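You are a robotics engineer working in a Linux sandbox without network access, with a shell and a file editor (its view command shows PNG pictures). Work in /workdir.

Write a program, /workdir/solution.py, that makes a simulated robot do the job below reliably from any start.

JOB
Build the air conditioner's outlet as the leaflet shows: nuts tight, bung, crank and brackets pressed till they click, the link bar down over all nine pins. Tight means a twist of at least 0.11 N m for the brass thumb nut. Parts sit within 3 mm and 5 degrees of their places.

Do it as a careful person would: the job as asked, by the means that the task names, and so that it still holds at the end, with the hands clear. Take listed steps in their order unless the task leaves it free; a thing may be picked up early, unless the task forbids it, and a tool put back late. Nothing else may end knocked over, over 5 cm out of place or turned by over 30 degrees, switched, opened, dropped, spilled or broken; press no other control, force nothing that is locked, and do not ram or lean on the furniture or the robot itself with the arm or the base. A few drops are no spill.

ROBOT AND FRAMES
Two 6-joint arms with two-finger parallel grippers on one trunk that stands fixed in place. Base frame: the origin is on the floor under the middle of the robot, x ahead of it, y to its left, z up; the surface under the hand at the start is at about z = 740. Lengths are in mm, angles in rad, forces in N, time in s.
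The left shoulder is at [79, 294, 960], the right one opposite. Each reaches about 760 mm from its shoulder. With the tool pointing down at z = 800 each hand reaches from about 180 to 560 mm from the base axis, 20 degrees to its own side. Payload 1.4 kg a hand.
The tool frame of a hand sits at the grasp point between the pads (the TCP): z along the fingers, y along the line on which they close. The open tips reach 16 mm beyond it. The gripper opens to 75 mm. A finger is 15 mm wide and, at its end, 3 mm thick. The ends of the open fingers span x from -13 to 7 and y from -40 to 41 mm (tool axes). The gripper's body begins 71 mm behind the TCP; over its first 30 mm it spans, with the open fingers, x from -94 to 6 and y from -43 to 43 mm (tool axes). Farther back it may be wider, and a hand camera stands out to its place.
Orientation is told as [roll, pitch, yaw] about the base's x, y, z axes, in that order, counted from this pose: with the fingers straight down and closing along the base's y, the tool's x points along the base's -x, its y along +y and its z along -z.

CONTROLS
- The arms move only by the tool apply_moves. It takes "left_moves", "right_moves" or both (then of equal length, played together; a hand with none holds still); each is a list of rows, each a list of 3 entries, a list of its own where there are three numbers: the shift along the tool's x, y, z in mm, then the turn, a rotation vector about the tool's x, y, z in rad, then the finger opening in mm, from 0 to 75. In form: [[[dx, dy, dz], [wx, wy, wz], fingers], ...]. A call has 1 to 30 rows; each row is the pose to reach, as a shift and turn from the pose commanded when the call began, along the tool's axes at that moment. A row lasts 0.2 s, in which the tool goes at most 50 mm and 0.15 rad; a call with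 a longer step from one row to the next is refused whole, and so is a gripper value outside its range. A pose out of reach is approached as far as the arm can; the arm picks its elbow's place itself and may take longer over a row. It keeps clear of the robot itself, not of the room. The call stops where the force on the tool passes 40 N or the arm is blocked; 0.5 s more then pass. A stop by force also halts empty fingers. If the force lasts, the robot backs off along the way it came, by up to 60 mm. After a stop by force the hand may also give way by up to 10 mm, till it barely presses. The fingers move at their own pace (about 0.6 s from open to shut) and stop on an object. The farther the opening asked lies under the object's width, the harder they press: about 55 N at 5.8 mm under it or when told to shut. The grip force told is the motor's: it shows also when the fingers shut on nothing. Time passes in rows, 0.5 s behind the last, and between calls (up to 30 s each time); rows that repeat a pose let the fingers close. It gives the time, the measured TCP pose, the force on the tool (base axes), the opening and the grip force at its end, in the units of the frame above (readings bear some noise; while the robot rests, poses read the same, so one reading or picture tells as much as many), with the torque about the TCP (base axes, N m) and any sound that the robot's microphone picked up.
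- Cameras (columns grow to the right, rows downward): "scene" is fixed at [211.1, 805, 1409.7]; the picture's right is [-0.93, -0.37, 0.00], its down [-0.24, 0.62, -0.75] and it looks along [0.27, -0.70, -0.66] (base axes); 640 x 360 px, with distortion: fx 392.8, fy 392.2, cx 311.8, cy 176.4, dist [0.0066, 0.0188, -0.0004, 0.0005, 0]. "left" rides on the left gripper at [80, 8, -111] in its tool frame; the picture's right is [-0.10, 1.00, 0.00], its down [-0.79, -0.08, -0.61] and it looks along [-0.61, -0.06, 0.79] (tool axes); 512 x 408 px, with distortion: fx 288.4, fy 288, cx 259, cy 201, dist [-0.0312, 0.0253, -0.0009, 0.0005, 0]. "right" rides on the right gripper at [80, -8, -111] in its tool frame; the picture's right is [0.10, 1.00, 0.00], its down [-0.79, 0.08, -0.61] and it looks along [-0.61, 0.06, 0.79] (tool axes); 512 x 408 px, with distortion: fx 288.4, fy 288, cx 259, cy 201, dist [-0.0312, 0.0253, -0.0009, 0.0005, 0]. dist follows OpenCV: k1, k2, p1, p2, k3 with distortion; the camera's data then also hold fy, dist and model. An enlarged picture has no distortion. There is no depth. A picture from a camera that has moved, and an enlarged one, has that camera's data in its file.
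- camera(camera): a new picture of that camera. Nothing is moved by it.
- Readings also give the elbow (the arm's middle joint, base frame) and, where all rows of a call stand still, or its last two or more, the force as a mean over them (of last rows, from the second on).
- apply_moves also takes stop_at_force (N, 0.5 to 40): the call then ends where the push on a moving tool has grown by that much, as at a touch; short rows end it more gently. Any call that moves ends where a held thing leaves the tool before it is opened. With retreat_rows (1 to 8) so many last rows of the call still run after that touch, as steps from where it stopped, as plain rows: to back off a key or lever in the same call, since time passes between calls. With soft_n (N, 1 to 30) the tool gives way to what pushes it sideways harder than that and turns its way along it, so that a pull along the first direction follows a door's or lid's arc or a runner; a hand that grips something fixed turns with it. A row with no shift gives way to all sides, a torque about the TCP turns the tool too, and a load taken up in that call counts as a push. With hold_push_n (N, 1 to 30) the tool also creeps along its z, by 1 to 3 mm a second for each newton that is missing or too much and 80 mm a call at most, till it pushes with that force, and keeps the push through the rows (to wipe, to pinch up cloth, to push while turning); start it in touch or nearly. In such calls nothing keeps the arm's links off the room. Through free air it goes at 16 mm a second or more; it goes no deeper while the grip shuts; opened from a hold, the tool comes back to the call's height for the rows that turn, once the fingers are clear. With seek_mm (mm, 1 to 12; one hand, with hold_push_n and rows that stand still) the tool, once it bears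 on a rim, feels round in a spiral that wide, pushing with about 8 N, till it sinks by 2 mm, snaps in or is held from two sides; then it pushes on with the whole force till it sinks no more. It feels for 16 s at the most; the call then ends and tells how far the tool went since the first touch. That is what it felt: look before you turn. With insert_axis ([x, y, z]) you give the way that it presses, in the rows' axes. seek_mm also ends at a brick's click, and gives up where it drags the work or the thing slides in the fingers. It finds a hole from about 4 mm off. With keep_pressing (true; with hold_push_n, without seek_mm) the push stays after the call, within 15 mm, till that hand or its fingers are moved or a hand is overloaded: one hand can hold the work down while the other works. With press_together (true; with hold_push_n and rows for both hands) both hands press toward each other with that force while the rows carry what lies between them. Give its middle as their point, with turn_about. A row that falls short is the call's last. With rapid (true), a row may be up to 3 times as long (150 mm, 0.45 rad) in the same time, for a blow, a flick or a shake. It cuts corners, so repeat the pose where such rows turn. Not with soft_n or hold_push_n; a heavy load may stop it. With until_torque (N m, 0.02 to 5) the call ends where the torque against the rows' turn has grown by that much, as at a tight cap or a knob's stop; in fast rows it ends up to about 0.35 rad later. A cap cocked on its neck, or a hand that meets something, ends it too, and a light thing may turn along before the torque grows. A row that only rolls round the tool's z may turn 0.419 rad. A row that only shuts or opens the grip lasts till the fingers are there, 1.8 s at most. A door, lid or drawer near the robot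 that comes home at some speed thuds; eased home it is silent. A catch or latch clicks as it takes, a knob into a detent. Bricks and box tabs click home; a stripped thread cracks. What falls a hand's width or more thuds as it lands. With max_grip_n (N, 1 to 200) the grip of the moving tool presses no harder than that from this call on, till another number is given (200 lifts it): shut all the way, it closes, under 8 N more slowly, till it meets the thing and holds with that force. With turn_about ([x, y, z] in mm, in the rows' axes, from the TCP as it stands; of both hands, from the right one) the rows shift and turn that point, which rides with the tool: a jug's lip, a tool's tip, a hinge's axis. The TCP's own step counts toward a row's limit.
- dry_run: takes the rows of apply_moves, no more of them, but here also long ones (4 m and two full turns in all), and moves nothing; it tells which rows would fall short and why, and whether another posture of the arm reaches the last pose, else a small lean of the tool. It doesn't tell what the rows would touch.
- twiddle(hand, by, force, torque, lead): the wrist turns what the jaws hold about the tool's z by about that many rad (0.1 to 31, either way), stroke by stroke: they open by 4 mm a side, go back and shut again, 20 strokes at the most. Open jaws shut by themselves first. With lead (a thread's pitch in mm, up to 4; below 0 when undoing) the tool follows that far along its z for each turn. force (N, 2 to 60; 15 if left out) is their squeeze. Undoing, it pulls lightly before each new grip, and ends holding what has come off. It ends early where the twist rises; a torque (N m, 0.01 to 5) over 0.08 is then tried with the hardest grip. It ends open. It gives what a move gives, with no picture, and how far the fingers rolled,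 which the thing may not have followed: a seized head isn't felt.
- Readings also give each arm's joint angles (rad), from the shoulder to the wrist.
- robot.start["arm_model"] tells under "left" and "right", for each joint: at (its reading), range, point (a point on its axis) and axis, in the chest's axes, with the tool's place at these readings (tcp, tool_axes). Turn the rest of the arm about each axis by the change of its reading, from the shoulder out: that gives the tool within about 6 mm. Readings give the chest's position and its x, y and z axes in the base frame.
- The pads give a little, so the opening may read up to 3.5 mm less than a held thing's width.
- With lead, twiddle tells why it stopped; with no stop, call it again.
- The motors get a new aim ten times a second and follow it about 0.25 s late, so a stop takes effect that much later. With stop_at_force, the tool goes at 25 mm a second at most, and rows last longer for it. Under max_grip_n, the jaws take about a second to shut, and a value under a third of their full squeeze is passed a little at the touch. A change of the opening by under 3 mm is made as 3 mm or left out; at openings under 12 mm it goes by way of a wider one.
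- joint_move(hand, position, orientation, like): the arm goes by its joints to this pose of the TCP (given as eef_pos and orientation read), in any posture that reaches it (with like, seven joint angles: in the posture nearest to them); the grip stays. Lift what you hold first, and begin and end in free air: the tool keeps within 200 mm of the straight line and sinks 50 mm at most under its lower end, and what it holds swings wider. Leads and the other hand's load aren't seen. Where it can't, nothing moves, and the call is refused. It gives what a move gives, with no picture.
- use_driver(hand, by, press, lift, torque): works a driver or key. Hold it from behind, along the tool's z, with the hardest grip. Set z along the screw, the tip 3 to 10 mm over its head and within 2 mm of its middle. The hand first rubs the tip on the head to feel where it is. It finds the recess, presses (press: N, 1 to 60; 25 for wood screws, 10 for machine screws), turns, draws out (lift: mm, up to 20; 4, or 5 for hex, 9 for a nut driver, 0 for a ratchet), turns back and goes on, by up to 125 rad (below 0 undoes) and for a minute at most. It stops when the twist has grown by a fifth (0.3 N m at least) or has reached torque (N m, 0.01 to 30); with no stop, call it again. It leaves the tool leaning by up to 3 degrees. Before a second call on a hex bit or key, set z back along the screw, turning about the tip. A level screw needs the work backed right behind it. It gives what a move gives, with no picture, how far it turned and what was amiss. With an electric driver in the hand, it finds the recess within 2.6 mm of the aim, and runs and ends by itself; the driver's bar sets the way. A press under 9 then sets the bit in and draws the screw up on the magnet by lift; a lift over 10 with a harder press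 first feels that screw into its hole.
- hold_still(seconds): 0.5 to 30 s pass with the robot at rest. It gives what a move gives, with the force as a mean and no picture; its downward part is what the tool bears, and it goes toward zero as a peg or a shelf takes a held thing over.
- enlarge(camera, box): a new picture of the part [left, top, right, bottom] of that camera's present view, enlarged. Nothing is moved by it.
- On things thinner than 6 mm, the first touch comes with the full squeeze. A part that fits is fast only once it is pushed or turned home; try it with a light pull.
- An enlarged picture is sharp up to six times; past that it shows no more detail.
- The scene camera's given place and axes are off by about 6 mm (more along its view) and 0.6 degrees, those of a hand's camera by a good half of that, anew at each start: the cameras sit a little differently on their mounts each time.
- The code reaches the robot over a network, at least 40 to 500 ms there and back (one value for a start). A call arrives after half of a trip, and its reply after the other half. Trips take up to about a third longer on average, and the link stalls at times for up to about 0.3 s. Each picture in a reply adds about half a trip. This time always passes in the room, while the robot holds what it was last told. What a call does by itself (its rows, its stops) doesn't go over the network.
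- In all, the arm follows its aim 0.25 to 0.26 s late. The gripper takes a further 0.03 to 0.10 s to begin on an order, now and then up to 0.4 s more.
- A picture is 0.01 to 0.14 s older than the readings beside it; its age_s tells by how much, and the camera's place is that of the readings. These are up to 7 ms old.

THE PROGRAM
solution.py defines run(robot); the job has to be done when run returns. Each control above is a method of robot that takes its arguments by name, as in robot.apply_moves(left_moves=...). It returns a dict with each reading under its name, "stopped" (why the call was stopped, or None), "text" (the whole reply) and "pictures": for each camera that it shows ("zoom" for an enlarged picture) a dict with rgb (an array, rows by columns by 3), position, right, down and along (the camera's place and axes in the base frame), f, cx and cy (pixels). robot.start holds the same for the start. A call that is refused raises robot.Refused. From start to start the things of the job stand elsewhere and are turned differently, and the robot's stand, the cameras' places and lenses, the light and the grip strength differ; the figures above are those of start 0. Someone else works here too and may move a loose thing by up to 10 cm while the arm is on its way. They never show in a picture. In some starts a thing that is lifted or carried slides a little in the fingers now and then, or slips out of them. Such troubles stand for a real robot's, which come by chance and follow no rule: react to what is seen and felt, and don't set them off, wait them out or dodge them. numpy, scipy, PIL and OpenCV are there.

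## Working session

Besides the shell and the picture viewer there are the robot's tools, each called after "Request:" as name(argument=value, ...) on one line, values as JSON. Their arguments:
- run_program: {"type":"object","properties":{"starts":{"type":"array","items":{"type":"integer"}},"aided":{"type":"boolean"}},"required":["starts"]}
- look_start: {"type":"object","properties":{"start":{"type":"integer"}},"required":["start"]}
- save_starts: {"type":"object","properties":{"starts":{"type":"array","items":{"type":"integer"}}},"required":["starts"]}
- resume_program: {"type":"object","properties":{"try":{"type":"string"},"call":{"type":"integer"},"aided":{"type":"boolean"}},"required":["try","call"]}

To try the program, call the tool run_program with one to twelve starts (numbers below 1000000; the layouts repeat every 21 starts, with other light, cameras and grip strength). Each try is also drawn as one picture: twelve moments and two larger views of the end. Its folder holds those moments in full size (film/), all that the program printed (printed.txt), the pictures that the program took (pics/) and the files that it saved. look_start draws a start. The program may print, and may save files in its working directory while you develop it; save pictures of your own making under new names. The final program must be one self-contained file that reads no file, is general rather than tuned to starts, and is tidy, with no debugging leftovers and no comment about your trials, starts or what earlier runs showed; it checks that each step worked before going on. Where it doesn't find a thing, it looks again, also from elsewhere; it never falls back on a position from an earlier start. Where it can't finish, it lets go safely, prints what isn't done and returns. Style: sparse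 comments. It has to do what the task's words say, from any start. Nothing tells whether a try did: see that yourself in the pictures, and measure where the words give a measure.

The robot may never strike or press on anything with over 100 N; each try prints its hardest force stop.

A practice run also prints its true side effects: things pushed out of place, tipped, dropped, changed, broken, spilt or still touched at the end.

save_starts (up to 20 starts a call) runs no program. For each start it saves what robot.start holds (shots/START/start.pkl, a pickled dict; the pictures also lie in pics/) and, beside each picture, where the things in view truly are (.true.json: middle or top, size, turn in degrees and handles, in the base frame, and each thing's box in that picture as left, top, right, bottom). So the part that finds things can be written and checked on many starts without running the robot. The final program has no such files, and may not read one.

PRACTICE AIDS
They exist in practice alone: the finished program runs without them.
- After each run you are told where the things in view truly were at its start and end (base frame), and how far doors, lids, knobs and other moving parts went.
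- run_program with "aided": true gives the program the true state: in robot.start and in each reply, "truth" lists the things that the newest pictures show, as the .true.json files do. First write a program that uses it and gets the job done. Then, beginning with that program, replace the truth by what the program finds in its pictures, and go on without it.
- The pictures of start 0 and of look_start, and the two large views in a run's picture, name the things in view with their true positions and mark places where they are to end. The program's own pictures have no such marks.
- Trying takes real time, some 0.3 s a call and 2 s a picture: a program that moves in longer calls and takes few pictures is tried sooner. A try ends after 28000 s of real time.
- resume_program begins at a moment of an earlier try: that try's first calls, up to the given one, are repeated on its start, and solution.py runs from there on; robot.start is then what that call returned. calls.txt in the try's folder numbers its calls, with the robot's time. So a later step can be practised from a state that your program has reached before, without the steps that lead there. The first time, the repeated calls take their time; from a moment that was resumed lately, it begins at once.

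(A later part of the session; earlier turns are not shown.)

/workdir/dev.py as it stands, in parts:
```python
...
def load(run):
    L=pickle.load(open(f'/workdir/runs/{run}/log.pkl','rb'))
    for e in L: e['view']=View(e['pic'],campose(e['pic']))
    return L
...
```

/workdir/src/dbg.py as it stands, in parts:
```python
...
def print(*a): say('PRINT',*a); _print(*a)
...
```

```bash
cd /workdir && grep -n "" /tmp/mock0/out.txt | sed -n '222,262p' | cut -c1-150 | grep -v "see base\|trim"; sed -n 28,47p mock.py | cut -c1-240
```

```text
222: 353 c214     v83 see nut 0.28/77 s14 [ 4.3  2.9  4.8 -0.4 -0.2  0. ] BAD
223: 353 c214  measure nut None ray [6.3 1.4 7.7] base [519.   43.6] -87.2
227: 356 c217     v85 see nut 0.14/64 s15 [5.4 1.6 0.9 0.5 1.7 0. ] BAD
228: 356 c217  measure nut None ray [7.  1.5 7. ] base [519.   43.5] -87.2
232: 363 c224     v87 see nut 0.28/76 s15 [ 4.3  3.1  4.6 -0.4 -0.2  0. ] BAD
233: 363 c224  measure nut None ray [6.3 1.4 7.7] base [518.9  43.5] -87.2
237: 366 c227     v89 see nut 0.15/69 s9 [ 4.4  0.2  1.8  0.5  1.  -0. ] BAD
238: 366 c227  measure nut None ray [7.  1.5 7. ] base [519.1  43.5] -87.2
242: 372 c234     v91 see nut 0.28/77 s15 [ 4.4  3.1  4.6 -0.2 -0.2  0. ] BAD
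243: 372 c234  measure nut None ray [6.3 1.4 7.7] base [519.   43.5] -87.2
247: 375 c237     v93 see nut 0.16/67 s10 [ 4.6  0.7  1.5  0.9  0.7 -0. ] BAD
248: 375 c237  measure nut None ray [7.  1.5 7. ] base [519.   43.5] -87.2
249: 379 c240 PRINT again: the fingers did not close on the nut
250: 379 c240  stroke ('right', 15, array([0. , 0. , 8.5]), np.float64(105.0), np.float64(-60.0))
254: 382 c244     v95 see nut 0.26/77 s15 [ 4.4  3.   4.7 -0.3 -0.2  0. ] BAD
255: 382 c244  measure nut None ray [6.3 1.4 7.7] base [518.9  43.5] -87.2
259: 385 c247     v97 see nut 0.14/65 s18 [ 5.8  1.9  0.7 -0.2  1.9  0. ] BAD
260: 385 c247  measure nut None ray [7.  1.5 7. ] base [519.   43.5] -87.2
    def reply(s,stopped=None,extra=''):
        r=dict(time=s.t,stopped=stopped,text='time'+extra)
        for h in SIDE:
            q=joints(h,s.T[h]); g=-SIDE[h]
            r.update({h+'_eef_pos':s.T[h][:3,3].tolist(),h+'_orientation':Rotation.from_matrix((s.T[h]@DOWN)[:3,:3]).as_euler('xyz').tolist(),h+'_force':s.F[h].tolist(),h+'_ft_torque':[0,0,0],h+'_opening':s.op[h],h+'_grip_force':0,h+'_joint
        return r
    def seat(s,t):
        for k,seats,e in STEPS0:
            for z in seats:
                if k is t.kind and np.linalg.norm((t.T-s.base.T@z)[:2,3])<2.5: return s.base.T@z
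    def floor(s,t):
        z=s.seat(t)
        if z is not None: return z[2,3]-t.T[2,3]+getattr(t,'up',{NUT:5.8,BUNG:4.5,CRANK:3,BRACKET:3}.get(t.kind,0))
        if t.kind in(BAR,LOUVRE): return 758-t.T[2,3]
        f=740
        for b in s.things:
            if b.kind in BOARDS:
                p=apply(inv(b.T),t.middle() if t.T[2,2]<.9 else t.T[:3,3])
                if (np.abs(p)<b.kind.high)[:2].all(): f=740+min([BOARDS[b.kind]]+[z for x,y,r,z in HOLLOWS.get(b.kind,()) if math.hypot(p[0]-x,p[1]-y)<r])
        return f-apply(t.T,t.kind.shape.corners)[:,2].min()
```

```bash
cd /workdir && grep -n "" /tmp/mock0/out.txt | sed -n '196,221p' | cut -c1-150 | grep -v "see base\|trim"; ls /tmp/mock0 | head -5; ls /tmp/mock0/*.jpg | wc -l
```

```text
196: 288 c180  measure nut [131.6  13.   24.9] [ 0.1  0.1 -0. ] ray [7.  1.5 7. ] base [519.1  43.5] -87.2
197: 295 c182    turn {'until_torque': 0.09} True 24 F [0. 0. 0.] M [0, 0, 0] w 18.233141561525642 0 yaw-60
201: 303 c187     v76 see nut 0.90/80 s0 [ 0.5 -0.5 -0.1 -0.2 -0.1 -0. ] 
202: 303 c187  measure nut [132.4  13.4  24.3] [ 0.  -0.2 -0. ] ray [7.  1.5 7. ] base [519.1  43.5] -87.2
203: 309 c189    turn {'until_torque': 0.09} True 24 F [0. 0. 0.] M [0, 0, 0] w 18.220696302006992 0 yaw-60
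207: 317 c194     v78 see nut 0.90/79 s0 [-0.   0.4  0.1  0.1  0.  -0. ] 
208: 317 c194  measure nut [131.6  13.   24. ] [-0.   0.1 -0. ] ray [7.  1.5 7. ] base [519.1  43.5] -87.2
209: 324 c196    turn {'until_torque': 0.09} True 24 F [0. 0. 0.] M [0, 0, 0] w 18.21986371350382 0 yaw-60
213: 332 c201     v80 see nut 0.88/63 s0 [ 0.5 -0.5 -0.  -0.2 -0.2 -0. ] 
214: 332 c201  measure nut [132.4  13.4  23.3] [ 0.2 -0.2 -0. ] ray [7.  1.5 7. ] base [519.1  43.5] -87.2
215: 337 c203     ! r F [0. 0. 0.] M [0, 0, 0] z781.0 w 18.235027635956072 stopped: the torque grew
216: 337 c203    turn {'until_torque': 0.09} False 24 F [0. 0. 0.] M [0, 0, 0] w 18.235027635956072 0 yaw-5
217: 342 c206    turn {'until_torque': 0.18} True 9 F [0. 0. 0.] M [0, 0, 0] w 18.235027635956072 0 yaw-15
all.py
fits.pkl
out.txt
v027.jpg
v028.jpg
331
```

```bash
cd /workdir && tail -32 src/dbg.py | cut -c1-240; python - <<'E'
import pickle,numpy as np
P=[pickle.load(open(f'shots/{s}/start.pkl','rb')) for s in range(20)]
P=np.array([list(p['left_eef_pos'])+list(p['right_eef_pos']) for p in P])
print(np.abs(P-P[0]).max(1).round())
E
X=e3 ./mk.sh "{0:['mbb',1,7]}"; cp -r src src_038
```

```text
_wrap(Job,'survey',lambda *a:_N.update(press=0))
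_wrap(Job,'watch',None,lambda r,J,a,an,g,*_:say('     at',(a.pose()@a.held.T-g)[:3,3],Rotation.from_matrix((a.pose()@a.held.T@inv(g))[:3,:3]).as_rotvec()/DEG,'F',a.force))
_misfit=misfit
def misfit(k,T,g):
    r=_misfit(k,T,g); say('   misfit',np.array(r)); return r
_play=Arm.play
def _pl(a,poses,opening=None,**how):
    r=_play(a,poses,opening,**how)
    if 'until_torque' in how: say('   turn',how,r,len(poses),'F',a.force,'M',a.reply[a.hand+'_ft_torque'],'w',a.width,a.reply[a.hand+'_grip_force'],'yaw%.0f'%(heading(a.pose()@DOWN)/DEG))
    return r
Arm.play=_pl
def run(robot):
    J=_N['job']=Job(robot)
    only=ONLY(robot.start) if 'ONLY' in globals() else None
    if only and isinstance(only[0],str): EXPERIMENT(J,only[0]); only=only[1:]
    if only:
        keep=[id(z) for i in only for z in STEPS[i][1]]; fit0=J.fit; J.fit=lambda t: fit0(t) if id(t.seat) in keep else True; rc=J.recheck; J.recheck=lambda k: rc(k) if {4,5,6}<=set(only) else True; al=J.align; J.align=lambda k: al(k) if {4
    try: J.run()
    except _TimeUp: print('TIME UP')
    except Exception: say(_tb.format_exc()); _print(_tb.format_exc()[-300:])
    _pk.dump(_FITS,open('fits.pkl','wb')); say('scales',J.belief.x[84:]*100)
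    say('END cpu%.0f'%_time.process_time())
_leg=Planner.leg
_wrap(Planner,'shortfall',lambda *a:_N.update(nodump=1),lambda r,*a:(say(' shortfall',r),_N.update(nodump=0)))
_wrap(Planner,'pull',None,lambda r,P,t,m:say(' pull',t.kind.name,len(m),r and (r[0],r[1],_p(r[2]),r[3])))
_wrap(Job,'drag',lambda *a:_N.update(press=1),lambda *a:_N.update(press=0))
_wrap(Job,'search',lambda J,k:J.scene.missing(k) and say(' search',k.name),None)
def _lg(P,thing,goal,spare=(),detours=True,give=0):
    r=_leg(P,thing,goal,spare,detours,give)
    if r is None and detours and not _N.get('nodump'): _pk.dump((P.belief.x,[(t.kind.name,t.T,t.seat,t is thing) for t in P.scene.things],P.scene.bare,P.scene.strange,P.scene.outline,goal.T),open('nogrip%d.pkl'%_N['call'],'wb'))
    return r
Planner.leg=_lg
[  0. 368. 330. 270. 283. 393. 412. 236.  90. 100. 320.  96. 416. 344.
 456. 414.  92. 419. 145.   2.]
```

Request:
run_program(starts=[0,108,109,110,111,112,113,114,115,116,117,128])

```text
start 0: the program ran to its end; ended at 876 s after 357 calls; force stops 0; side effects: none; picture: runs/038_start0/film.png
truly, at the start (base frame, mm): air outlet base middle [519.0, 47.0, 759.0], turned -87.0 degrees; vane middle [681.0, 448.0, 774.0], turned 61.0 degrees; vane middle [334.0, 307.0, 778.0], turned -87.0 degrees; vane middle [277.0, 450.0, 774.0], turned 156.0 degrees; vane middle [384.0, 417.0, 774.0], turned -97.0 degrees; vane middle [476.0, 422.0, 774.0], turned 94.0 degrees; vane middle [270.0, 368.0, 774.0], turned 17.0 degrees; vane middle [572.0, 362.0, 778.0], turned -87.0 degrees; vane middle [730.0, 205.0, 774.0], turned 142.0 degrees; swing motor middle [297.0, -333.0, 755.0], turned -46.0 degrees; link bar middle [306.0, 65.0, 763.0], turned -94.0 degrees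; louvre middle [378.0, 60.0, 763.0], turned -94.0 degrees; drain bung middle [480.0, -325.0, 749.0], turned 137.0 degrees; brass thumb nut middle [250.0, 75.0, 747.0], turned -150.0 degrees; brass thumb nut middle [623.0, -145.0, 747.0], turned 91.0 degrees; louvre bracket middle [627.0, -97.0, 746.0], turned -72.0 degrees
truly, at the end (base frame, mm): air outlet base middle [519.0, 45.0, 759.0], turned -87.0 degrees; vane middle [681.0, 448.0, 774.0], turned 61.0 degrees; vane middle [334.0, 307.0, 778.0], turned -87.0 degrees; vane middle [277.0, 450.0, 774.0], turned 156.0 degrees; vane middle [384.0, 417.0, 774.0], turned -97.0 degrees; vane middle [476.0, 422.0, 774.0], turned 94.0 degrees; vane middle [270.0, 368.0, 774.0], turned 17.0 degrees; vane middle [572.0, 362.0, 778.0], turned -87.0 degrees; vane middle [730.0, 205.0, 774.0], turned 142.0 degrees; swing motor middle [540.0, -113.0, 759.0], turned -86.0 degrees; link bar middle [306.0, 65.0, 763.0], turned -94.0 degrees; louvre middle [378.0, 60.0, 763.0], turned -94.0 degrees; drain bung middle [480.0, -325.0, 749.0], turned 137.0 degrees; brass thumb nut middle [250.0, 75.0, 747.0], turned -150.0 degrees; brass thumb nut middle [645.0, -197.0, 747.0], turned 84.0 degrees; louvre bracket middle [490.0, -152.0, 762.0], turned -87.0 degrees
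again: the motor has slipped out of the fingers
again: the bracket has slipped out of the fingers
again: the bracket has slipped out of the fingers
not done: bung
not done: nut
not done: nut
not done: crank
not done: vane
not done: vane
not done: vane
not done: vane
not done: vane
not done: vane
not done: vane
not done: vane
not done: link bar
not done: louvre

start 108: the program ran to its end; ended at 2841 s after 1290 calls; force stops 0; side effects: none; picture: runs/038_start108/film.png
truly, at the start (base frame, mm): air outlet base middle [575.0, -40.0, 759.0], turned -94.0 degrees; vane middle [292.0, 194.0, 774.0], turned -140.0 degrees; vane middle [313.0, 90.0, 774.0], turned 6.0 degrees; vane middle [755.0, 256.0, 774.0], turned -5.0 degrees; vane middle [706.0, 58.0, 774.0], turned 5.0 degrees; vane middle [377.0, 409.0, 774.0], turned 122.0 degrees; vane middle [442.0, 355.0, 774.0], turned 31.0 degrees; vane middle [706.0, 130.0, 774.0], turned 138.0 degrees; vane middle [510.0, 352.0, 774.0], turned -61.0 degrees; swing motor middle [704.0, -170.0, 755.0], turned -70.0 degrees; link bar middle [366.0, -50.0, 763.0], turned -90.0 degrees; louvre middle [439.0, -50.0, 763.0], turned -90.0 degrees; drain bung middle [356.0, -435.0, 749.0], turned 20.0 degrees; brass thumb nut middle [329.0, -150.0, 747.0], turned -83.0 degrees; brass thumb nut middle [507.0, -401.0, 749.0], turned 1.0 degrees; louvre bracket middle [782.0, -372.0, 746.0], turned -141.0 degrees
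truly, at the end (base frame, mm): air outlet base middle [548.0, -38.0, 759.0], turned -95.0 degrees; vane middle [576.0, 146.0, 778.0], turned -95.0 degrees; vane middle [551.0, -133.0, 778.0], turned -95.0 degrees; vane middle [558.0, -54.0, 778.0], turned -95.0 degrees; vane middle [565.0, 26.0, 778.0], turned -96.0 degrees; vane middle [562.0, -13.0, 778.0], turned -97.0 degrees; vane middle [554.0, -94.0, 778.0], turned -95.0 degrees; vane middle [569.0, 66.0, 778.0], turned -96.0 degrees; vane middle [573.0, 106.0, 778.0], turned -96.0 degrees; swing motor middle [547.0, -196.0, 759.0], turned -95.0 degrees; link bar middle [580.0, -27.0, 805.0], turned -95.0 degrees; louvre middle [510.0, -33.0, 771.0], turned -95.0 degrees; drain bung middle [592.0, -21.0, 754.0], turned 148.0 degrees; brass thumb nut middle [545.0, -222.0, 770.0], turned 175.0 degrees; brass thumb nut middle [549.0, -170.0, 770.0], turned -128.0 degrees; louvre bracket middle [527.0, 160.0, 762.0], turned 85.0 degrees

start 109: the program ran to its end; ended at 2473 s after 1180 calls; force stops 0; side effects: none; picture: runs/038_start109/film.png
truly, at the start (base frame, mm): air outlet base middle [547.0, -62.0, 759.0], turned 91.0 degrees; vane middle [338.0, 255.0, 778.0], turned -86.0 degrees; vane middle [341.0, 211.0, 778.0], turned -86.0 degrees; vane middle [267.0, 228.0, 774.0], turned -162.0 degrees; vane middle [462.0, 343.0, 774.0], turned 102.0 degrees; vane middle [272.0, 44.0, 774.0], turned 157.0 degrees; vane middle [679.0, -64.0, 774.0], turned 1.0 degrees; vane middle [727.0, 212.0, 774.0], turned -137.0 degrees; swing motor middle [650.0, -356.0, 755.0], turned -175.0 degrees; link bar middle [343.0, -79.0, 763.0], turned -85.0 degrees; louvre middle [416.0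, -73.0, 763.0], turned -85.0 degrees; drain bung middle [271.0, -333.0, 749.0], turned 113.0 degrees; brass thumb nut middle [352.0, -464.0, 747.0], turned 1.0 degrees; brass thumb nut middle [361.0, -316.0, 762.0], turned 147.0 degrees; louvre bracket middle [492.0, -350.0, 762.0], turned -7.0 degrees; louvre bracket middle [663.0, -419.0, 746.0], turned -103.0 degrees
truly, at the end (base frame, mm): air outlet base middle [506.0, -67.0, 759.0], turned 90.0 degrees; vane middle [495.0, -12.0, 778.0], turned 89.0 degrees; vane middle [494.0, -252.0, 777.0], turned 89.0 degrees; vane middle [495.0, -52.0, 778.0], turned 90.0 degrees; vane middle [494.0, -212.0, 777.0], turned 90.0 degrees; vane middle [495.0, 28.0, 778.0], turned 90.0 degrees; vane middle [494.0, -172.0, 778.0], turned 89.0 degrees; vane middle [495.0, -132.0, 778.0], turned 89.0 degrees; vane middle [495.0, -92.0, 778.0], turned 90.0 degrees; swing motor middle [494.0, 91.0, 759.0], turned 89.0 degrees; link bar middle [476.0, -81.0, 805.0], turned 90.0 degrees; louvre middle [545.0, -68.0, 771.0], turned 90.0 degrees; drain bung middle [464.0, -87.0, 754.0], turned 82.0 degrees; brass thumb nut middle [494.0, 117.0, 770.0], turned 71.0 degrees; brass thumb nut middle [494.0, 65.0, 770.0], turned 138.0 degrees; louvre bracket middle [544.0, -262.0, 762.0], turned 90.0 degrees

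start 110: the program ran to its end; ended at 1926 s after 1045 calls; force stops 0; side effects: none; picture: runs/038_start110/film.png
truly, at the start (base frame, mm): air outlet base middle [500.0, 59.0, 759.0], turned -96.0 degrees; vane middle [309.0, 457.0, 774.0], turned -47.0 degrees; vane middle [201.0, 201.0, 774.0], turned 0.0 degrees; vane middle [250.0, 260.0, 774.0], turned -79.0 degrees; vane middle [586.0, 436.0, 774.0], turned -81.0 degrees; vane middle [222.0, 460.0, 774.0], turned -19.0 degrees; vane middle [441.0, 463.0, 774.0], turned 143.0 degrees; vane middle [517.0, 362.0, 778.0], turned -90.0 degrees; vane middle [517.0, 318.0, 778.0], turned -90.0 degrees; swing motor middle [296.0, -328.0, 755.0], turned 31.0 degrees; link bar middle [252.0, 29.0, 763.0], turned -88.0 degrees; louvre middle [325.0, 32.0, 763.0], turned -88.0 degrees; drain bung middle [205.0, -94.0, 749.0], turned 86.0 degrees; brass thumb nut middle [588.0, -261.0, 747.0], turned -126.0 degrees; brass thumb nut middle [434.0, -314.0, 747.0], turned 134.0 degrees; louvre bracket middle [379.0, -170.0, 746.0], turned 110.0 degrees
truly, at the end (base frame, mm): air outlet base middle [501.0, 60.0, 759.0], turned -96.0 degrees; vane middle [533.0, 243.0, 777.0], turned -96.0 degrees; vane middle [515.0, 84.0, 778.0], turned -96.0 degrees; vane middle [501.0, -35.0, 778.0], turned -97.0 degrees; vane middle [528.0, 203.0, 777.0], turned -97.0 degrees; vane middle [511.0, 44.0, 778.0], turned -96.0 degrees; vane middle [506.0, 4.0, 778.0], turned -97.0 degrees; vane middle [524.0, 164.0, 777.0], turned -97.0 degrees; vane middle [519.0, 124.0, 778.0], turned -97.0 degrees; swing motor middle [496.0, -98.0, 759.0], turned -96.0 degrees; link bar middle [532.0, 70.0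, 805.0], turned -96.0 degrees; louvre middle [462.0, 63.0, 771.0], turned -96.0 degrees; drain bung middle [545.0, 76.0, 754.0], turned 171.0 degrees; brass thumb nut middle [499.0, -72.0, 770.0], turned 62.0 degrees; brass thumb nut middle [493.0, -124.0, 770.0], turned 149.0 degrees; louvre bracket middle [440.0, -129.0, 762.0], turned 84.0 degrees
again: the arm was stopped

start 111: the program ran to its end; ended at 2246 s after 1119 calls; force stops 0; side effects: none; picture: runs/038_start111/film.png
truly, at the start (base frame, mm): air outlet base middle [503.0, -26.0, 759.0], turned -90.0 degrees; vane middle [261.0, 269.0, 774.0], turned 151.0 degrees; vane middle [313.0, 402.0, 774.0], turned 60.0 degrees; vane middle [433.0, 423.0, 774.0], turned -72.0 degrees; vane middle [518.0, 439.0, 774.0], turned 50.0 degrees; vane middle [498.0, 379.0, 774.0], turned 102.0 degrees; vane middle [611.0, 167.0, 774.0], turned 26.0 degrees; vane middle [626.0, -41.0, 774.0], turned -29.0 degrees; vane middle [607.0, 433.0, 774.0], turned 110.0 degrees; swing motor middle [627.0, -125.0, 755.0], turned 54.0 degrees; link bar middle [289.0, 17.0, 763.0], turned -89.0 degrees; louvre middle [362.0, 18.0, 763.0], turned -89.0 degrees; drain bung middle [304.0, -211.0, 749.0], turned -128.0 degrees; brass thumb nut middle [391.0, -251.0, 747.0], turned -124.0 degrees; brass thumb nut middle [385.0, -410.0, 747.0], turned 50.0 degrees; louvre bracket middle [642.0, -274.0, 746.0], turned 94.0 degrees
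truly, at the end (base frame, mm): air outlet base middle [504.0, -21.0, 759.0], turned -91.0 degrees; vane middle [516.0, 123.0, 778.0], turned -90.0 degrees; vane middle [514.0, -117.0, 778.0], turned -90.0 degrees; vane middle [516.0, 164.0, 778.0], turned -91.0 degrees; vane middle [514.0, -36.0, 778.0], turned -91.0 degrees; vane middle [515.0, -76.0, 778.0], turned -90.0 degrees; vane middle [516.0, 44.0, 778.0], turned -91.0 degrees; vane middle [516.0, 84.0, 778.0], turned -92.0 degrees; vane middle [515.0, 4.0, 778.0], turned -91.0 degrees; swing motor middle [515.0, -180.0, 759.0], turned -90.0 degrees; link bar middle [534.0, -7.0, 805.0], turned -91.0 degrees; louvre middle [465.0, -21.0, 771.0], turned -91.0 degrees; drain bung middle [546.0, -2.0, 754.0], turned 49.0 degrees; brass thumb nut middle [515.0, -154.0, 770.0], turned 53.0 degrees; brass thumb nut middle [515.0, -206.0, 770.0], turned -48.0 degrees; louvre bracket middle [466.0, 174.0, 762.0], turned 89.0 degrees
again: the vane does not go in

start 112: the program ran to its end; ended at 2745 s after 1380 calls; force stops 0; side effects: none; picture: runs/038_start112/film.png
truly, at the start (base frame, mm): air outlet base middle [568.0, -46.0, 759.0], turned -87.0 degrees; vane middle [404.0, 324.0, 774.0], turned 67.0 degrees; vane middle [667.0, 47.0, 774.0], turned -178.0 degrees; vane middle [457.0, 262.0, 778.0], turned -90.0 degrees; vane middle [313.0, -6.0, 774.0], turned 141.0 degrees; vane middle [689.0, 326.0, 774.0], turned -106.0 degrees; vane middle [295.0, 60.0, 774.0], turned 58.0 degrees; vane middle [576.0, 351.0, 774.0], turned 130.0 degrees; vane middle [617.0, 218.0, 778.0], turned -90.0 degrees; swing motor middle [309.0, -191.0, 755.0], turned 97.0 degrees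; link bar middle [366.0, -50.0, 763.0], turned -90.0 degrees; louvre middle [439.0, -50.0, 763.0], turned -90.0 degrees; drain bung middle [445.0, -424.0, 749.0], turned 169.0 degrees; brass thumb nut middle [435.0, -279.0, 749.0], turned 178.0 degrees; brass thumb nut middle [685.0, -258.0, 747.0], turned -151.0 degrees; louvre bracket middle [322.0, -360.0, 746.0], turned 53.0 degrees
truly, at the end (base frame, mm): air outlet base middle [529.0, -47.0, 759.0], turned -87.0 degrees; vane middle [541.0, -62.0, 778.0], turned -87.0 degrees; vane middle [536.0, 18.0, 778.0], turned -87.0 degrees; vane middle [534.0, 58.0, 778.0], turned -87.0 degrees; vane middle [531.0, 98.0, 778.0], turned -87.0 degrees; vane middle [544.0, -102.0, 778.0], turned -86.0 degrees; vane middle [546.0, -142.0, 778.0], turned -87.0 degrees; vane middle [539.0, -22.0, 778.0], turned -87.0 degrees; vane middle [529.0, 138.0, 778.0], turned -87.0 degrees; swing motor middle [552.0, -204.0, 759.0], turned -86.0 degrees; link bar middle [559.0, -32.0, 805.0], turned -87.0 degrees; louvre middle [490.0, -49.0, 771.0], turned -86.0 degrees; drain bung middle [570.0, -25.0, 754.0], turned 123.0 degrees; brass thumb nut middle [553.0, -230.0, 770.0], turned 20.0 degrees; brass thumb nut middle [550.0, -178.0, 770.0], turned -112.0 degrees; louvre bracket middle [502.0, -244.0, 762.0], turned 93.0 degrees
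again: the bung does not sit in its place
again: the vane has slipped out of the fingers
again: the vane does not get to its place as it is held
again: the bracket is not where it seemed to be

start 113: the program ran to its end; ended at 2409 s after 1268 calls; force stops 0; side effects: none; picture: runs/038_start113/film.png
truly, at the start (base frame, mm): air outlet base middle [472.0, 30.0, 759.0], turned -88.0 degrees; vane middle [272.0, 462.0, 774.0], turned -134.0 degrees; vane middle [217.0, 97.0, 774.0], turned 12.0 degrees; vane middle [582.0, 216.0, 774.0], turned -162.0 degrees; vane middle [342.0, 466.0, 774.0], turned -168.0 degrees; vane middle [604.0, 457.0, 774.0], turned -149.0 degrees; vane middle [535.0, 457.0, 774.0], turned -161.0 degrees; vane middle [215.0, 218.0, 774.0], turned -11.0 degrees; vane middle [610.0, 360.0, 774.0], turned 152.0 degrees; swing motor middle [234.0, -189.0, 755.0], turned 165.0 degrees; link bar middle [266.0, 50.0, 763.0], turned -90.0 degrees; louvre middle [339.0, 50.0, 763.0], turned -90.0 degrees; drain bung middle [570.0, -57.0, 749.0], turned -141.0 degrees; brass thumb nut middle [587.0, -8.0, 747.0], turned -6.0 degrees; louvre bracket middle [240.0, -349.0, 746.0], turned 114.0 degrees; louvre bracket middle [222.0, -139.0, 746.0], turned 76.0 degrees
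truly, at the end (base frame, mm): air outlet base middle [473.0, 28.0, 759.0], turned -88.0 degrees; vane middle [482.0, 94.0, 778.0], turned -89.0 degrees; vane middle [479.0, 174.0, 778.0], turned -88.0 degrees; vane middle [485.0, 14.0, 778.0], turned -87.0 degrees; vane middle [480.0, 134.0, 778.0], turned -88.0 degrees; vane middle [486.0, -26.0, 778.0], turned -89.0 degrees; vane middle [483.0, 54.0, 778.0], turned -88.0 degrees; link bar middle [503.0, 43.0, 805.0], turned -88.0 degrees; louvre middle [434.0, 25.0, 771.0], turned -88.0 degrees; drain bung middle [514.0, 50.0, 754.0], turned 160.0 degrees; louvre bracket middle [427.0, 222.0, 762.0], turned 92.0 degrees; fuse block middle [296.0, 592.0, 745.0], turned -90.0 degrees; temperature rocker middle [353.0, -656.0, 752.0], turned -90.0 degrees; back shell middle [429.0, -562.0, 748.0], turned -93.0 degrees; vane block middle [399.0, 340.0, 747.0], turned -90.0 degrees; cover plate middle [464.0, 652.0, 745.0], turned -90.0 degrees
again: the crank has slipped out of the fingers
again: the vane does not go in

start 114: the program ran to its end; ended at 2492 s after 1228 calls; force stops 0; side effects: none; picture: runs/038_start114/film.png
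truly, at the start (base frame, mm): air outlet base middle [510.0, 117.0, 759.0], turned -90.0 degrees; vane middle [510.0, 529.0, 774.0], turned -155.0 degrees; vane middle [435.0, 524.0, 774.0], turned -8.0 degrees; vane middle [355.0, 547.0, 774.0], turned 132.0 degrees; vane middle [694.0, 414.0, 774.0], turned -8.0 degrees; vane middle [488.0, 415.0, 778.0], turned -91.0 degrees; vane middle [589.0, 509.0, 774.0], turned -103.0 degrees; vane middle [568.0, 414.0, 778.0], turned -91.0 degrees; vane middle [567.0, 370.0, 778.0], turned -91.0 degrees; swing motor middle [674.0, -161.0, 755.0], turned -125.0 degrees; link bar middle [287.0, 71.0, 763.0], turned -92.0 degrees; louvre middle [360.0, 68.0, 763.0], turned -92.0 degrees; drain bung middle [250.0, -218.0, 749.0], turned 37.0 degrees; brass thumb nut middle [620.0, -40.0, 747.0], turned 145.0 degrees; brass thumb nut middle [532.0, -310.0, 747.0], turned 175.0 degrees; louvre bracket middle [475.0, -124.0, 746.0], turned 177.0 degrees
truly, at the end (base frame, mm): air outlet base middle [509.0, 114.0, 759.0], turned -90.0 degrees; vane middle [519.0, 19.0, 778.0], turned -90.0 degrees; vane middle [522.0, 299.0, 778.0], turned -90.0 degrees; vane middle [519.0, 58.0, 778.0], turned -90.0 degrees; vane middle [520.0, 139.0, 778.0], turned -90.0 degrees; vane middle [521.0, 178.0, 778.0], turned -91.0 degrees; vane middle [520.0, 99.0, 778.0], turned -90.0 degrees; vane middle [521.0, 258.0, 778.0], turned -91.0 degrees; vane middle [521.0, 219.0, 778.0], turned -90.0 degrees; swing motor middle [521.0, -44.0, 759.0], turned -90.0 degrees; link bar middle [540.0, 127.0, 805.0], turned -91.0 degrees; louvre middle [470.0, 113.0, 771.0], turned -91.0 degrees; drain bung middle [551.0, 133.0, 754.0], turned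 95.0 degrees; brass thumb nut middle [521.0, -19.0, 770.0], turned 169.0 degrees; brass thumb nut middle [520.0, -71.0, 770.0], turned 90.0 degrees; louvre bracket middle [472.0, 309.0, 762.0], turned 89.0 degrees
again: the link bar is not where it seemed to be
again: the link bar does not lie as it did
again: the link bar is not where it seemed to be

start 115: the program ran to its end; ended at 3445 s after 1609 calls; force stops 0; side effects: none; picture: runs/038_start115/film.png
truly, at the start (base frame, mm): air outlet base middle [469.0, -39.0, 759.0], turned -90.0 degrees; vane middle [394.0, 402.0, 774.0], turned 81.0 degrees; vane middle [263.0, 365.0, 774.0], turned 18.0 degrees; vane middle [220.0, 133.0, 774.0], turned -170.0 degrees; vane middle [357.0, 218.0, 778.0], turned -90.0 degrees; vane middle [335.0, 366.0, 774.0], turned -173.0 degrees; vane middle [396.0, 331.0, 774.0], turned -151.0 degrees; vane middle [581.0, 225.0, 774.0], turned 9.0 degrees; vane middle [642.0, 359.0, 774.0], turned -86.0 degrees; swing motor middle [421.0, -342.0, 759.0], turned -85.0 degrees; link bar middle [271.0, -48.0, 763.0], turned -88.0 degrees; louvre middle [344.0, -45.0, 763.0], turned -88.0 degrees; drain bung middle [322.0, -438.0, 749.0], turned -94.0 degrees; brass thumb nut middle [368.0, -368.0, 762.0], turned 89.0 degrees; louvre bracket middle [611.0, -365.0, 746.0], turned -177.0 degrees; louvre bracket middle [645.0, -276.0, 746.0], turned -98.0 degrees
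truly, at the end (base frame, mm): air outlet base middle [483.0, -36.0, 759.0], turned -96.0 degrees; vane middle [497.0, -12.0, 777.0], turned -96.0 degrees; vane middle [515.0, 147.0, 778.0], turned -96.0 degrees; vane middle [484.0, -131.0, 778.0], turned -97.0 degrees; vane middle [502.0, 28.0, 777.0], turned -96.0 degrees; vane middle [511.0, 108.0, 777.0], turned -97.0 degrees; vane middle [506.0, 67.0, 777.0], turned -95.0 degrees; vane middle [493.0, -52.0, 777.0], turned -96.0 degrees; vane middle [488.0, -91.0, 778.0], turned -97.0 degrees; swing motor middle [479.0, -193.0, 759.0], turned -97.0 degrees; link bar middle [515.0, -25.0, 805.0], turned -96.0 degrees; louvre middle [444.0, -31.0, 771.0], turned -96.0 degrees; drain bung middle [527.0, -20.0, 754.0], turned -175.0 degrees; brass thumb nut middle [475.0, -220.0, 770.0], turned -37.0 degrees; brass thumb nut middle [481.0, -168.0, 770.0], turned 126.0 degrees; louvre bracket middle [423.0, -225.0, 762.0], turned 84.0 degrees
again: the bracket does not go in
again: the bracket does not go in
again: the bracket does not go in
again: the bracket does not go in

start 116: the program ran to its end; ended at 2206 s after 1127 calls; force stops 0; side effects: none; picture: runs/038_start116/film.png
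truly, at the start (base frame, mm): air outlet base middle [470.0, 51.0, 759.0], turned -92.0 degrees; vane middle [249.0, 351.0, 778.0], turned -89.0 degrees; vane middle [372.0, 468.0, 774.0], turned -176.0 degrees; vane middle [568.0, 466.0, 774.0], turned -78.0 degrees; vane middle [269.0, 464.0, 774.0], turned 40.0 degrees; vane middle [409.0, 353.0, 778.0], turned -89.0 degrees; vane middle [582.0, 361.0, 774.0], turned -126.0 degrees; vane middle [576.0, 161.0, 774.0], turned -5.0 degrees; vane middle [320.0, 449.0, 774.0], turned -167.0 degrees; swing motor middle [219.0, -309.0, 755.0], turned -162.0 degrees; link bar middle [265.0, 35.0, 763.0], turned -89.0 degrees; louvre middle [338.0, 35.0, 763.0], turned -89.0 degrees; drain bung middle [213.0, -231.0, 749.0], turned 1.0 degrees; brass thumb nut middle [394.0, -350.0, 747.0], turned -176.0 degrees; brass thumb nut middle [208.0, -100.0, 747.0], turned -100.0 degrees; louvre bracket middle [608.0, -306.0, 746.0], turned 99.0 degrees
truly, at the end (base frame, mm): air outlet base middle [471.0, 52.0, 759.0], turned -92.0 degrees; vane middle [483.0, 76.0, 778.0], turned -93.0 degrees; vane middle [482.0, 36.0, 778.0], turned -94.0 degrees; vane middle [478.0, -44.0, 778.0], turned -94.0 degrees; vane middle [479.0, -4.0, 778.0], turned -93.0 degrees; vane middle [486.0, 156.0, 778.0], turned -93.0 degrees; vane middle [488.0, 196.0, 778.0], turned -93.0 degrees; vane middle [485.0, 116.0, 778.0], turned -94.0 degrees; vane middle [490.0, 236.0, 778.0], turned -94.0 degrees; swing motor middle [477.0, -107.0, 759.0], turned -92.0 degrees; link bar middle [502.0, 63.0, 805.0], turned -92.0 degrees; louvre middle [432.0, 53.0, 771.0], turned -92.0 degrees; drain bung middle [513.0, 70.0, 754.0], turned 42.0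 degrees; brass thumb nut middle [478.0, -81.0, 770.0], turned 94.0 degrees; regulator knob middle [258.0, 592.0, 757.0], turned -90.0 degrees; fuse cap middle [300.0, 592.0, 759.0], turned -90.0 degrees

start 117: the program ran to its end; ended at 2438 s after 1348 calls; force stops 0; side effects: none; picture: runs/038_start117/film.png
truly, at the start (base frame, mm): air outlet base middle [539.0, 119.0, 759.0], turned -89.0 degrees; vane middle [242.0, 278.0, 774.0], turned -27.0 degrees; vane middle [231.0, 141.0, 774.0], turned -157.0 degrees; vane middle [357.0, 412.0, 778.0], turned -90.0 degrees; vane middle [600.0, 372.0, 774.0], turned 168.0 degrees; vane middle [454.0, 471.0, 774.0], turned 49.0 degrees; vane middle [283.0, 513.0, 774.0], turned -111.0 degrees; vane middle [641.0, 441.0, 774.0], turned -17.0 degrees; vane middle [695.0, 420.0, 774.0], turned 156.0 degrees; swing motor middle [686.0, -253.0, 755.0], turned -77.0 degrees; link bar middle [324.0, 102.0, 763.0], turned -94.0 degrees; louvre middle [397.0, 97.0, 763.0], turned -94.0 degrees; drain bung middle [592.0, -278.0, 749.0], turned 50.0 degrees; brass thumb nut middle [542.0, -150.0, 762.0], turned 3.0 degrees; brass thumb nut middle [350.0, -304.0, 747.0], turned -1.0 degrees; louvre bracket middle [248.0, -280.0, 746.0], turned -1.0 degrees
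truly, at the end (base frame, mm): air outlet base middle [515.0, 112.0, 759.0], turned -88.0 degrees; vane middle [523.0, 217.0, 778.0], turned -89.0 degrees; vane middle [521.0, 297.0, 778.0], turned -88.0 degrees; vane middle [525.0, 177.0, 778.0], turned -89.0 degrees; vane middle [528.0, 96.0, 778.0], turned -86.0 degrees; vane middle [529.0, 17.0, 778.0], turned -89.0 degrees; vane middle [522.0, 257.0, 778.0], turned -89.0 degrees; vane middle [528.0, 57.0, 778.0], turned -90.0 degrees; vane middle [526.0, 137.0, 778.0], turned -88.0 degrees; swing motor middle [533.0, -46.0, 759.0], turned -89.0 degrees; link bar middle [545.0, 125.0, 805.0], turned -88.0 degrees; louvre middle [476.0, 108.0, 771.0], turned -88.0 degrees; drain bung middle [557.0, 133.0, 754.0], turned -159.0 degrees; brass thumb nut middle [534.0, -72.0, 770.0], turned -1.0 degrees; brass thumb nut middle [532.0, -20.0, 770.0], turned 8.0 degrees; louvre bracket middle [482.0, -84.0, 762.0], turned -88.0 degrees
again: the vane does not lie as it did
again: the bracket has slipped out of the fingers

start 128: the program ran to its end; ended at 2530 s after 1350 calls; force stops 1, the hardest at 40 N; side effects: none; picture: runs/038_start128/film.png
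truly, at the start (base frame, mm): air outlet base middle [692.0, 9.0, 759.0], turned -88.0 degrees; vane middle [386.0, 426.0, 774.0], turned 165.0 degrees; vane middle [525.0, 424.0, 774.0], turned -178.0 degrees; vane middle [507.0, 312.0, 778.0], turned -90.0 degrees; vane middle [376.0, 169.0, 774.0], turned -1.0 degrees; vane middle [588.0, 457.0, 774.0], turned -145.0 degrees; vane middle [587.0, 268.0, 778.0], turned -90.0 degrees; vane middle [736.0, 374.0, 774.0], turned -29.0 degrees; vane middle [600.0, 390.0, 774.0], turned -94.0 degrees; swing motor middle [371.0, -322.0, 755.0], turned -103.0 degrees; link bar middle [446.0, 32.0, 763.0], turned -99.0 degrees; louvre middle [518.0, 20.0, 763.0], turned -99.0 degrees; drain bung middle [370.0, -388.0, 749.0], turned 72.0 degrees; brass thumb nut middle [711.0, -373.0, 747.0], turned -154.0 degrees; brass thumb nut middle [427.0, -233.0, 747.0], turned 8.0 degrees; louvre bracket middle [753.0, -269.0, 746.0], turned 0.0 degrees
truly, at the end (base frame, mm): air outlet base middle [600.0, -7.0, 759.0], turned -96.0 degrees; vane middle [613.0, 17.0, 778.0], turned -95.0 degrees; vane middle [606.0, -63.0, 777.0], turned -93.0 degrees; vane middle [621.0, 97.0, 778.0], turned -96.0 degrees; vane middle [628.0, 177.0, 777.0], turned -96.0 degrees; vane middle [610.0, -22.0, 778.0], turned -98.0 degrees; vane middle [617.0, 57.0, 778.0], turned -96.0 degrees; vane middle [602.0, -102.0, 778.0], turned -97.0 degrees; vane middle [624.0, 136.0, 778.0], turned -96.0 degrees; swing motor middle [598.0, -166.0, 759.0], turned -95.0 degrees; link bar middle [632.0, 4.0, 805.0], turned -95.0 degrees; louvre middle [501.0, 22.0, 763.0], turned -95.0 degrees; drain bung middle [643.0, 9.0, 754.0], turned 37.0 degrees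; brass thumb nut middle [595.0, -191.0, 770.0], turned 145.0 degrees; brass thumb nut middle [600.0, -139.0, 770.0], turned -27.0 degrees; louvre bracket middle [837.0, -304.0, 746.0], turned -8.0 degrees
again: the arm was stopped
again: the bracket does not lie as it did
again: the bracket is not where it seemed to be
again: no grip reaches the bracket and its place
again: no grip reaches the bracket and its place
again: no grip reaches the bracket and its place
again: no grip reaches the bracket and its place
again: no grip reaches the bracket and its place
again: no grip reaches the bracket and its place
again: no grip reaches the bracket and its place
stopped: the bracket could not be fitted
not done: bracket
not done: bracket
not done: louvre
```

```bash
cd /workdir && cat lg.sh; grep -n "thing bracket\|examine bracket\|forget bracket\|carry bracket\|PRINT\|pull\|haul\|shortfall\|search" runs/038_start128/out.txt | cut -c1-200; ls runs/038_start128 | grep -v jpg
```

```text
#!/bin/bash
# lg.sh run from_pattern nlines [exclude]
awk -v p="$2" 'f||$0~p{f=1;print}' /workdir/runs/$1/out.txt | grep -v "trim${4:+\\|$4}" | head -n $3 | sed 's/; the commanded.*//; s/(the readings.*//; s/  */ /g' | cut -c1-170
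44:  82 c51   thing bracket [ 535.8 -409.4  745.7] y166 t90 w1.32
45:  82 c51   thing bracket [ 774.8 -267.2  745.8] y-143 t90 w1.31
50:  82 c51  shortfall 18
51:  82 c51  shortfall 0
52:  82 c51  shortfall 90
53:  82 c51  shortfall 96
54:  82 c51  haul 98 ('right', '[ 656.  -187.8  764.2] y-178 t30', np.float64(18.0))
114: 222 c112   thing bracket [ 535.8 -409.4  745.7] y166 t90 w1.32
115: 222 c112   thing bracket [ 774.8 -267.2  745.8] y-143 t90 w1.31
123: 222 c112  shortfall 0
124: 222 c112  shortfall 0
477: 882 c458 PRINT again: the arm was stopped
1344:2164 c1183   examine bracket True [ 772.9 -270.7  745.7] y87 t90 w0.00
1347:2171 c1187  carry bracket right w30.0 cost18.5 from [ 737.1 -271.1  757.1] y-179 t45 to [434.  -50.2 783.5] y-30 t45 table
1350:2199 c1190 PRINT again: the bracket does not lie as it did
1352:2201 c1192   forget bracket [ 773.3 -270.8  745.6] y94 t90
1353:2201 c1192   forget bracket [ 773.3 -270.8  745.6] y94 t90
1354:2201 c1192 PRINT again: the bracket is not where it seemed to be
1357:2205 c1196   examine bracket True [ 851.5 -305.4  745.8] y53 t90 w1.28
1358:2205 c1196  shortfall 0
1359:2205 c1196  pull bracket 13 ('right', np.int64(30), '[ 817.3 -307.6  775.3] y75 t66', array([-25.,   0.,   0.]))
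1373:2234 c1206   forget bracket [ 857.2 -306.1  745.5] y63 t90
1374:2234 c1206  search bracket
1378:2243 c1212   examine bracket True [ 852.6 -308.9  746. ] y88 t90 w1.25
1379:2243 c1212  shortfall 0
1380:2243 c1212  pull bracket 13 ('right', np.int64(30), '[ 815.9 -311.   775.5] y75 t66', array([-25.,   0.,   0.]))
1394:2269 c1222   forget bracket [ 857.5 -309.5  745.6] y87 t90
1395:2269 c1222  search bracket
1399:2281 c1229   examine bracket True [ 854.5 -312.9  745.6] y74 t90 w1.00
1402:2289 c1233  shortfall 0
1403:2289 c1233  pull bracket 13 ('right', np.int64(30), '[ 819.3 -305.2  774.4] y75 t65', array([-21.7, -12.5,   0. ]))
1417:2316 c1243   forget bracket [ 858.6 -310.8  745.1] y76 t90
1418:2316 c1243  search bracket
1422:2325 c1249   examine bracket True [ 855.7 -310.3  745.9] y89 t90 w1.22
1425:2332 c1253  shortfall 0
1426:2332 c1253  pull bracket 13 ('right', np.int64(30), '[ 821.  -304.9  774.2] y-75 t65', array([-21.7,  12.5,   0. ]))
1440:2357 c1263   forget bracket [ 860.6 -309.5  745.6] y113 t90
1441:2357 c1263  search bracket
1445:2368 c1270   examine bracket True [ 855.3 -312.   745.8] y94 t90 w1.15
1448:2372 c1273  shortfall 0
1449:2372 c1273  pull bracket 13 ('right', np.int64(30), '[ 819.  -306.4  774.3] y-75 t65', array([-25. ,  43.3,   0. ]))
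1463:2399 c1283   forget bracket [ 859.7 -310.6  745.7] y125 t90
1464:2399 c1283  search bracket
1468:2408 c1289   examine bracket True [ 856.9 -309.5  745.9] y102 t90 w1.19
1471:2414 c1292  shortfall 0
1472:2414 c1292  pull bracket 13 None
1473:2414 c1292 PRINT again: no grip reaches the bracket and its place
1476:2421 c1295   examine bracket True [ 857.  -309.1  746. ] y114 t90 w1.18
1479:2426 c1298  shortfall 0
1480:2426 c1298  pull bracket 13 None
1481:2426 c1298 PRINT again: no grip reaches the bracket and its place
1484:2432 c1301   examine bracket True [ 856.5 -309.4  746. ] y107 t90 w1.18
1487:2437 c1304  shortfall 0
1488:2437 c1304  pull bracket 13 None
1489:2437 c1304 PRINT again: no grip reaches the bracket and its place
1492:2444 c1307   examine bracket True [ 856.6 -309.6  746. ] y101 t90 w1.15
1495:2448 c1310  shortfall 0
1496:2448 c1310  pull bracket 13 None
1497:2448 c1310 PRINT again: no grip reaches the bracket and its place
1500:2455 c1313   examine bracket True [ 856.3 -309.4  745.9] y106 t90 w1.18
1503:2460 c1316  shortfall 0
1504:2460 c1316  pull bracket 13 None
1505:2460 c1316 PRINT again: no grip reaches the bracket and its place
1508:2466 c1319   examine bracket True [ 855.9 -309.4  745.9] y99 t90 w1.19
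1511:2470 c1322  shortfall 0
1512:2470 c1322  pull bracket 13 ('right', np.int64(30), '[ 819.6 -303.5  774.4] y-75 t65', array([-21.7,  12.5,   0. ]))
1526:2494 c1332   forget bracket [ 860.  -309.7  745.6] y126 t90
1527:2494 c1332  search bracket
1531:2505 c1339   examine bracket True [ 855.9 -311.8  745.7] y122 t90 w1.10
1534:2509 c1342  shortfall 0
1535:2509 c1342  pull bracket 13 None
1536:2509 c1342 PRINT again: no grip reaches the bracket and its place
1539:2516 c1345   examine bracket True [ 855.5 -309.7  745.7] y95 t90 w1.11
1542:2520 c1348  shortfall 0
1543:2520 c1348  pull bracket 13 None
1544:2520 c1348 PRINT again: no grip reaches the bracket and its place
1545:2520 c1348 PRINT stopped: the bracket could not be fitted
1546:2520 c1348 PRINT not done: bracket
1547:2520 c1348 PRINT not done: bracket
1548:2520 c1348 PRINT not done: louvre
calls.txt
film
film.png
fits.pkl
nogrip1196.pkl
nogrip1212.pkl
nogrip1233.pkl
nogrip1253.pkl
nogrip1273.pkl
nogrip1292.pkl
nogrip1298.pkl
nogrip1304.pkl
nogrip1310.pkl
nogrip1316.pkl
nogrip1322.pkl
nogrip1342.pkl
nogrip1348.pkl
out.txt
pics
printed.txt
solution.py
```

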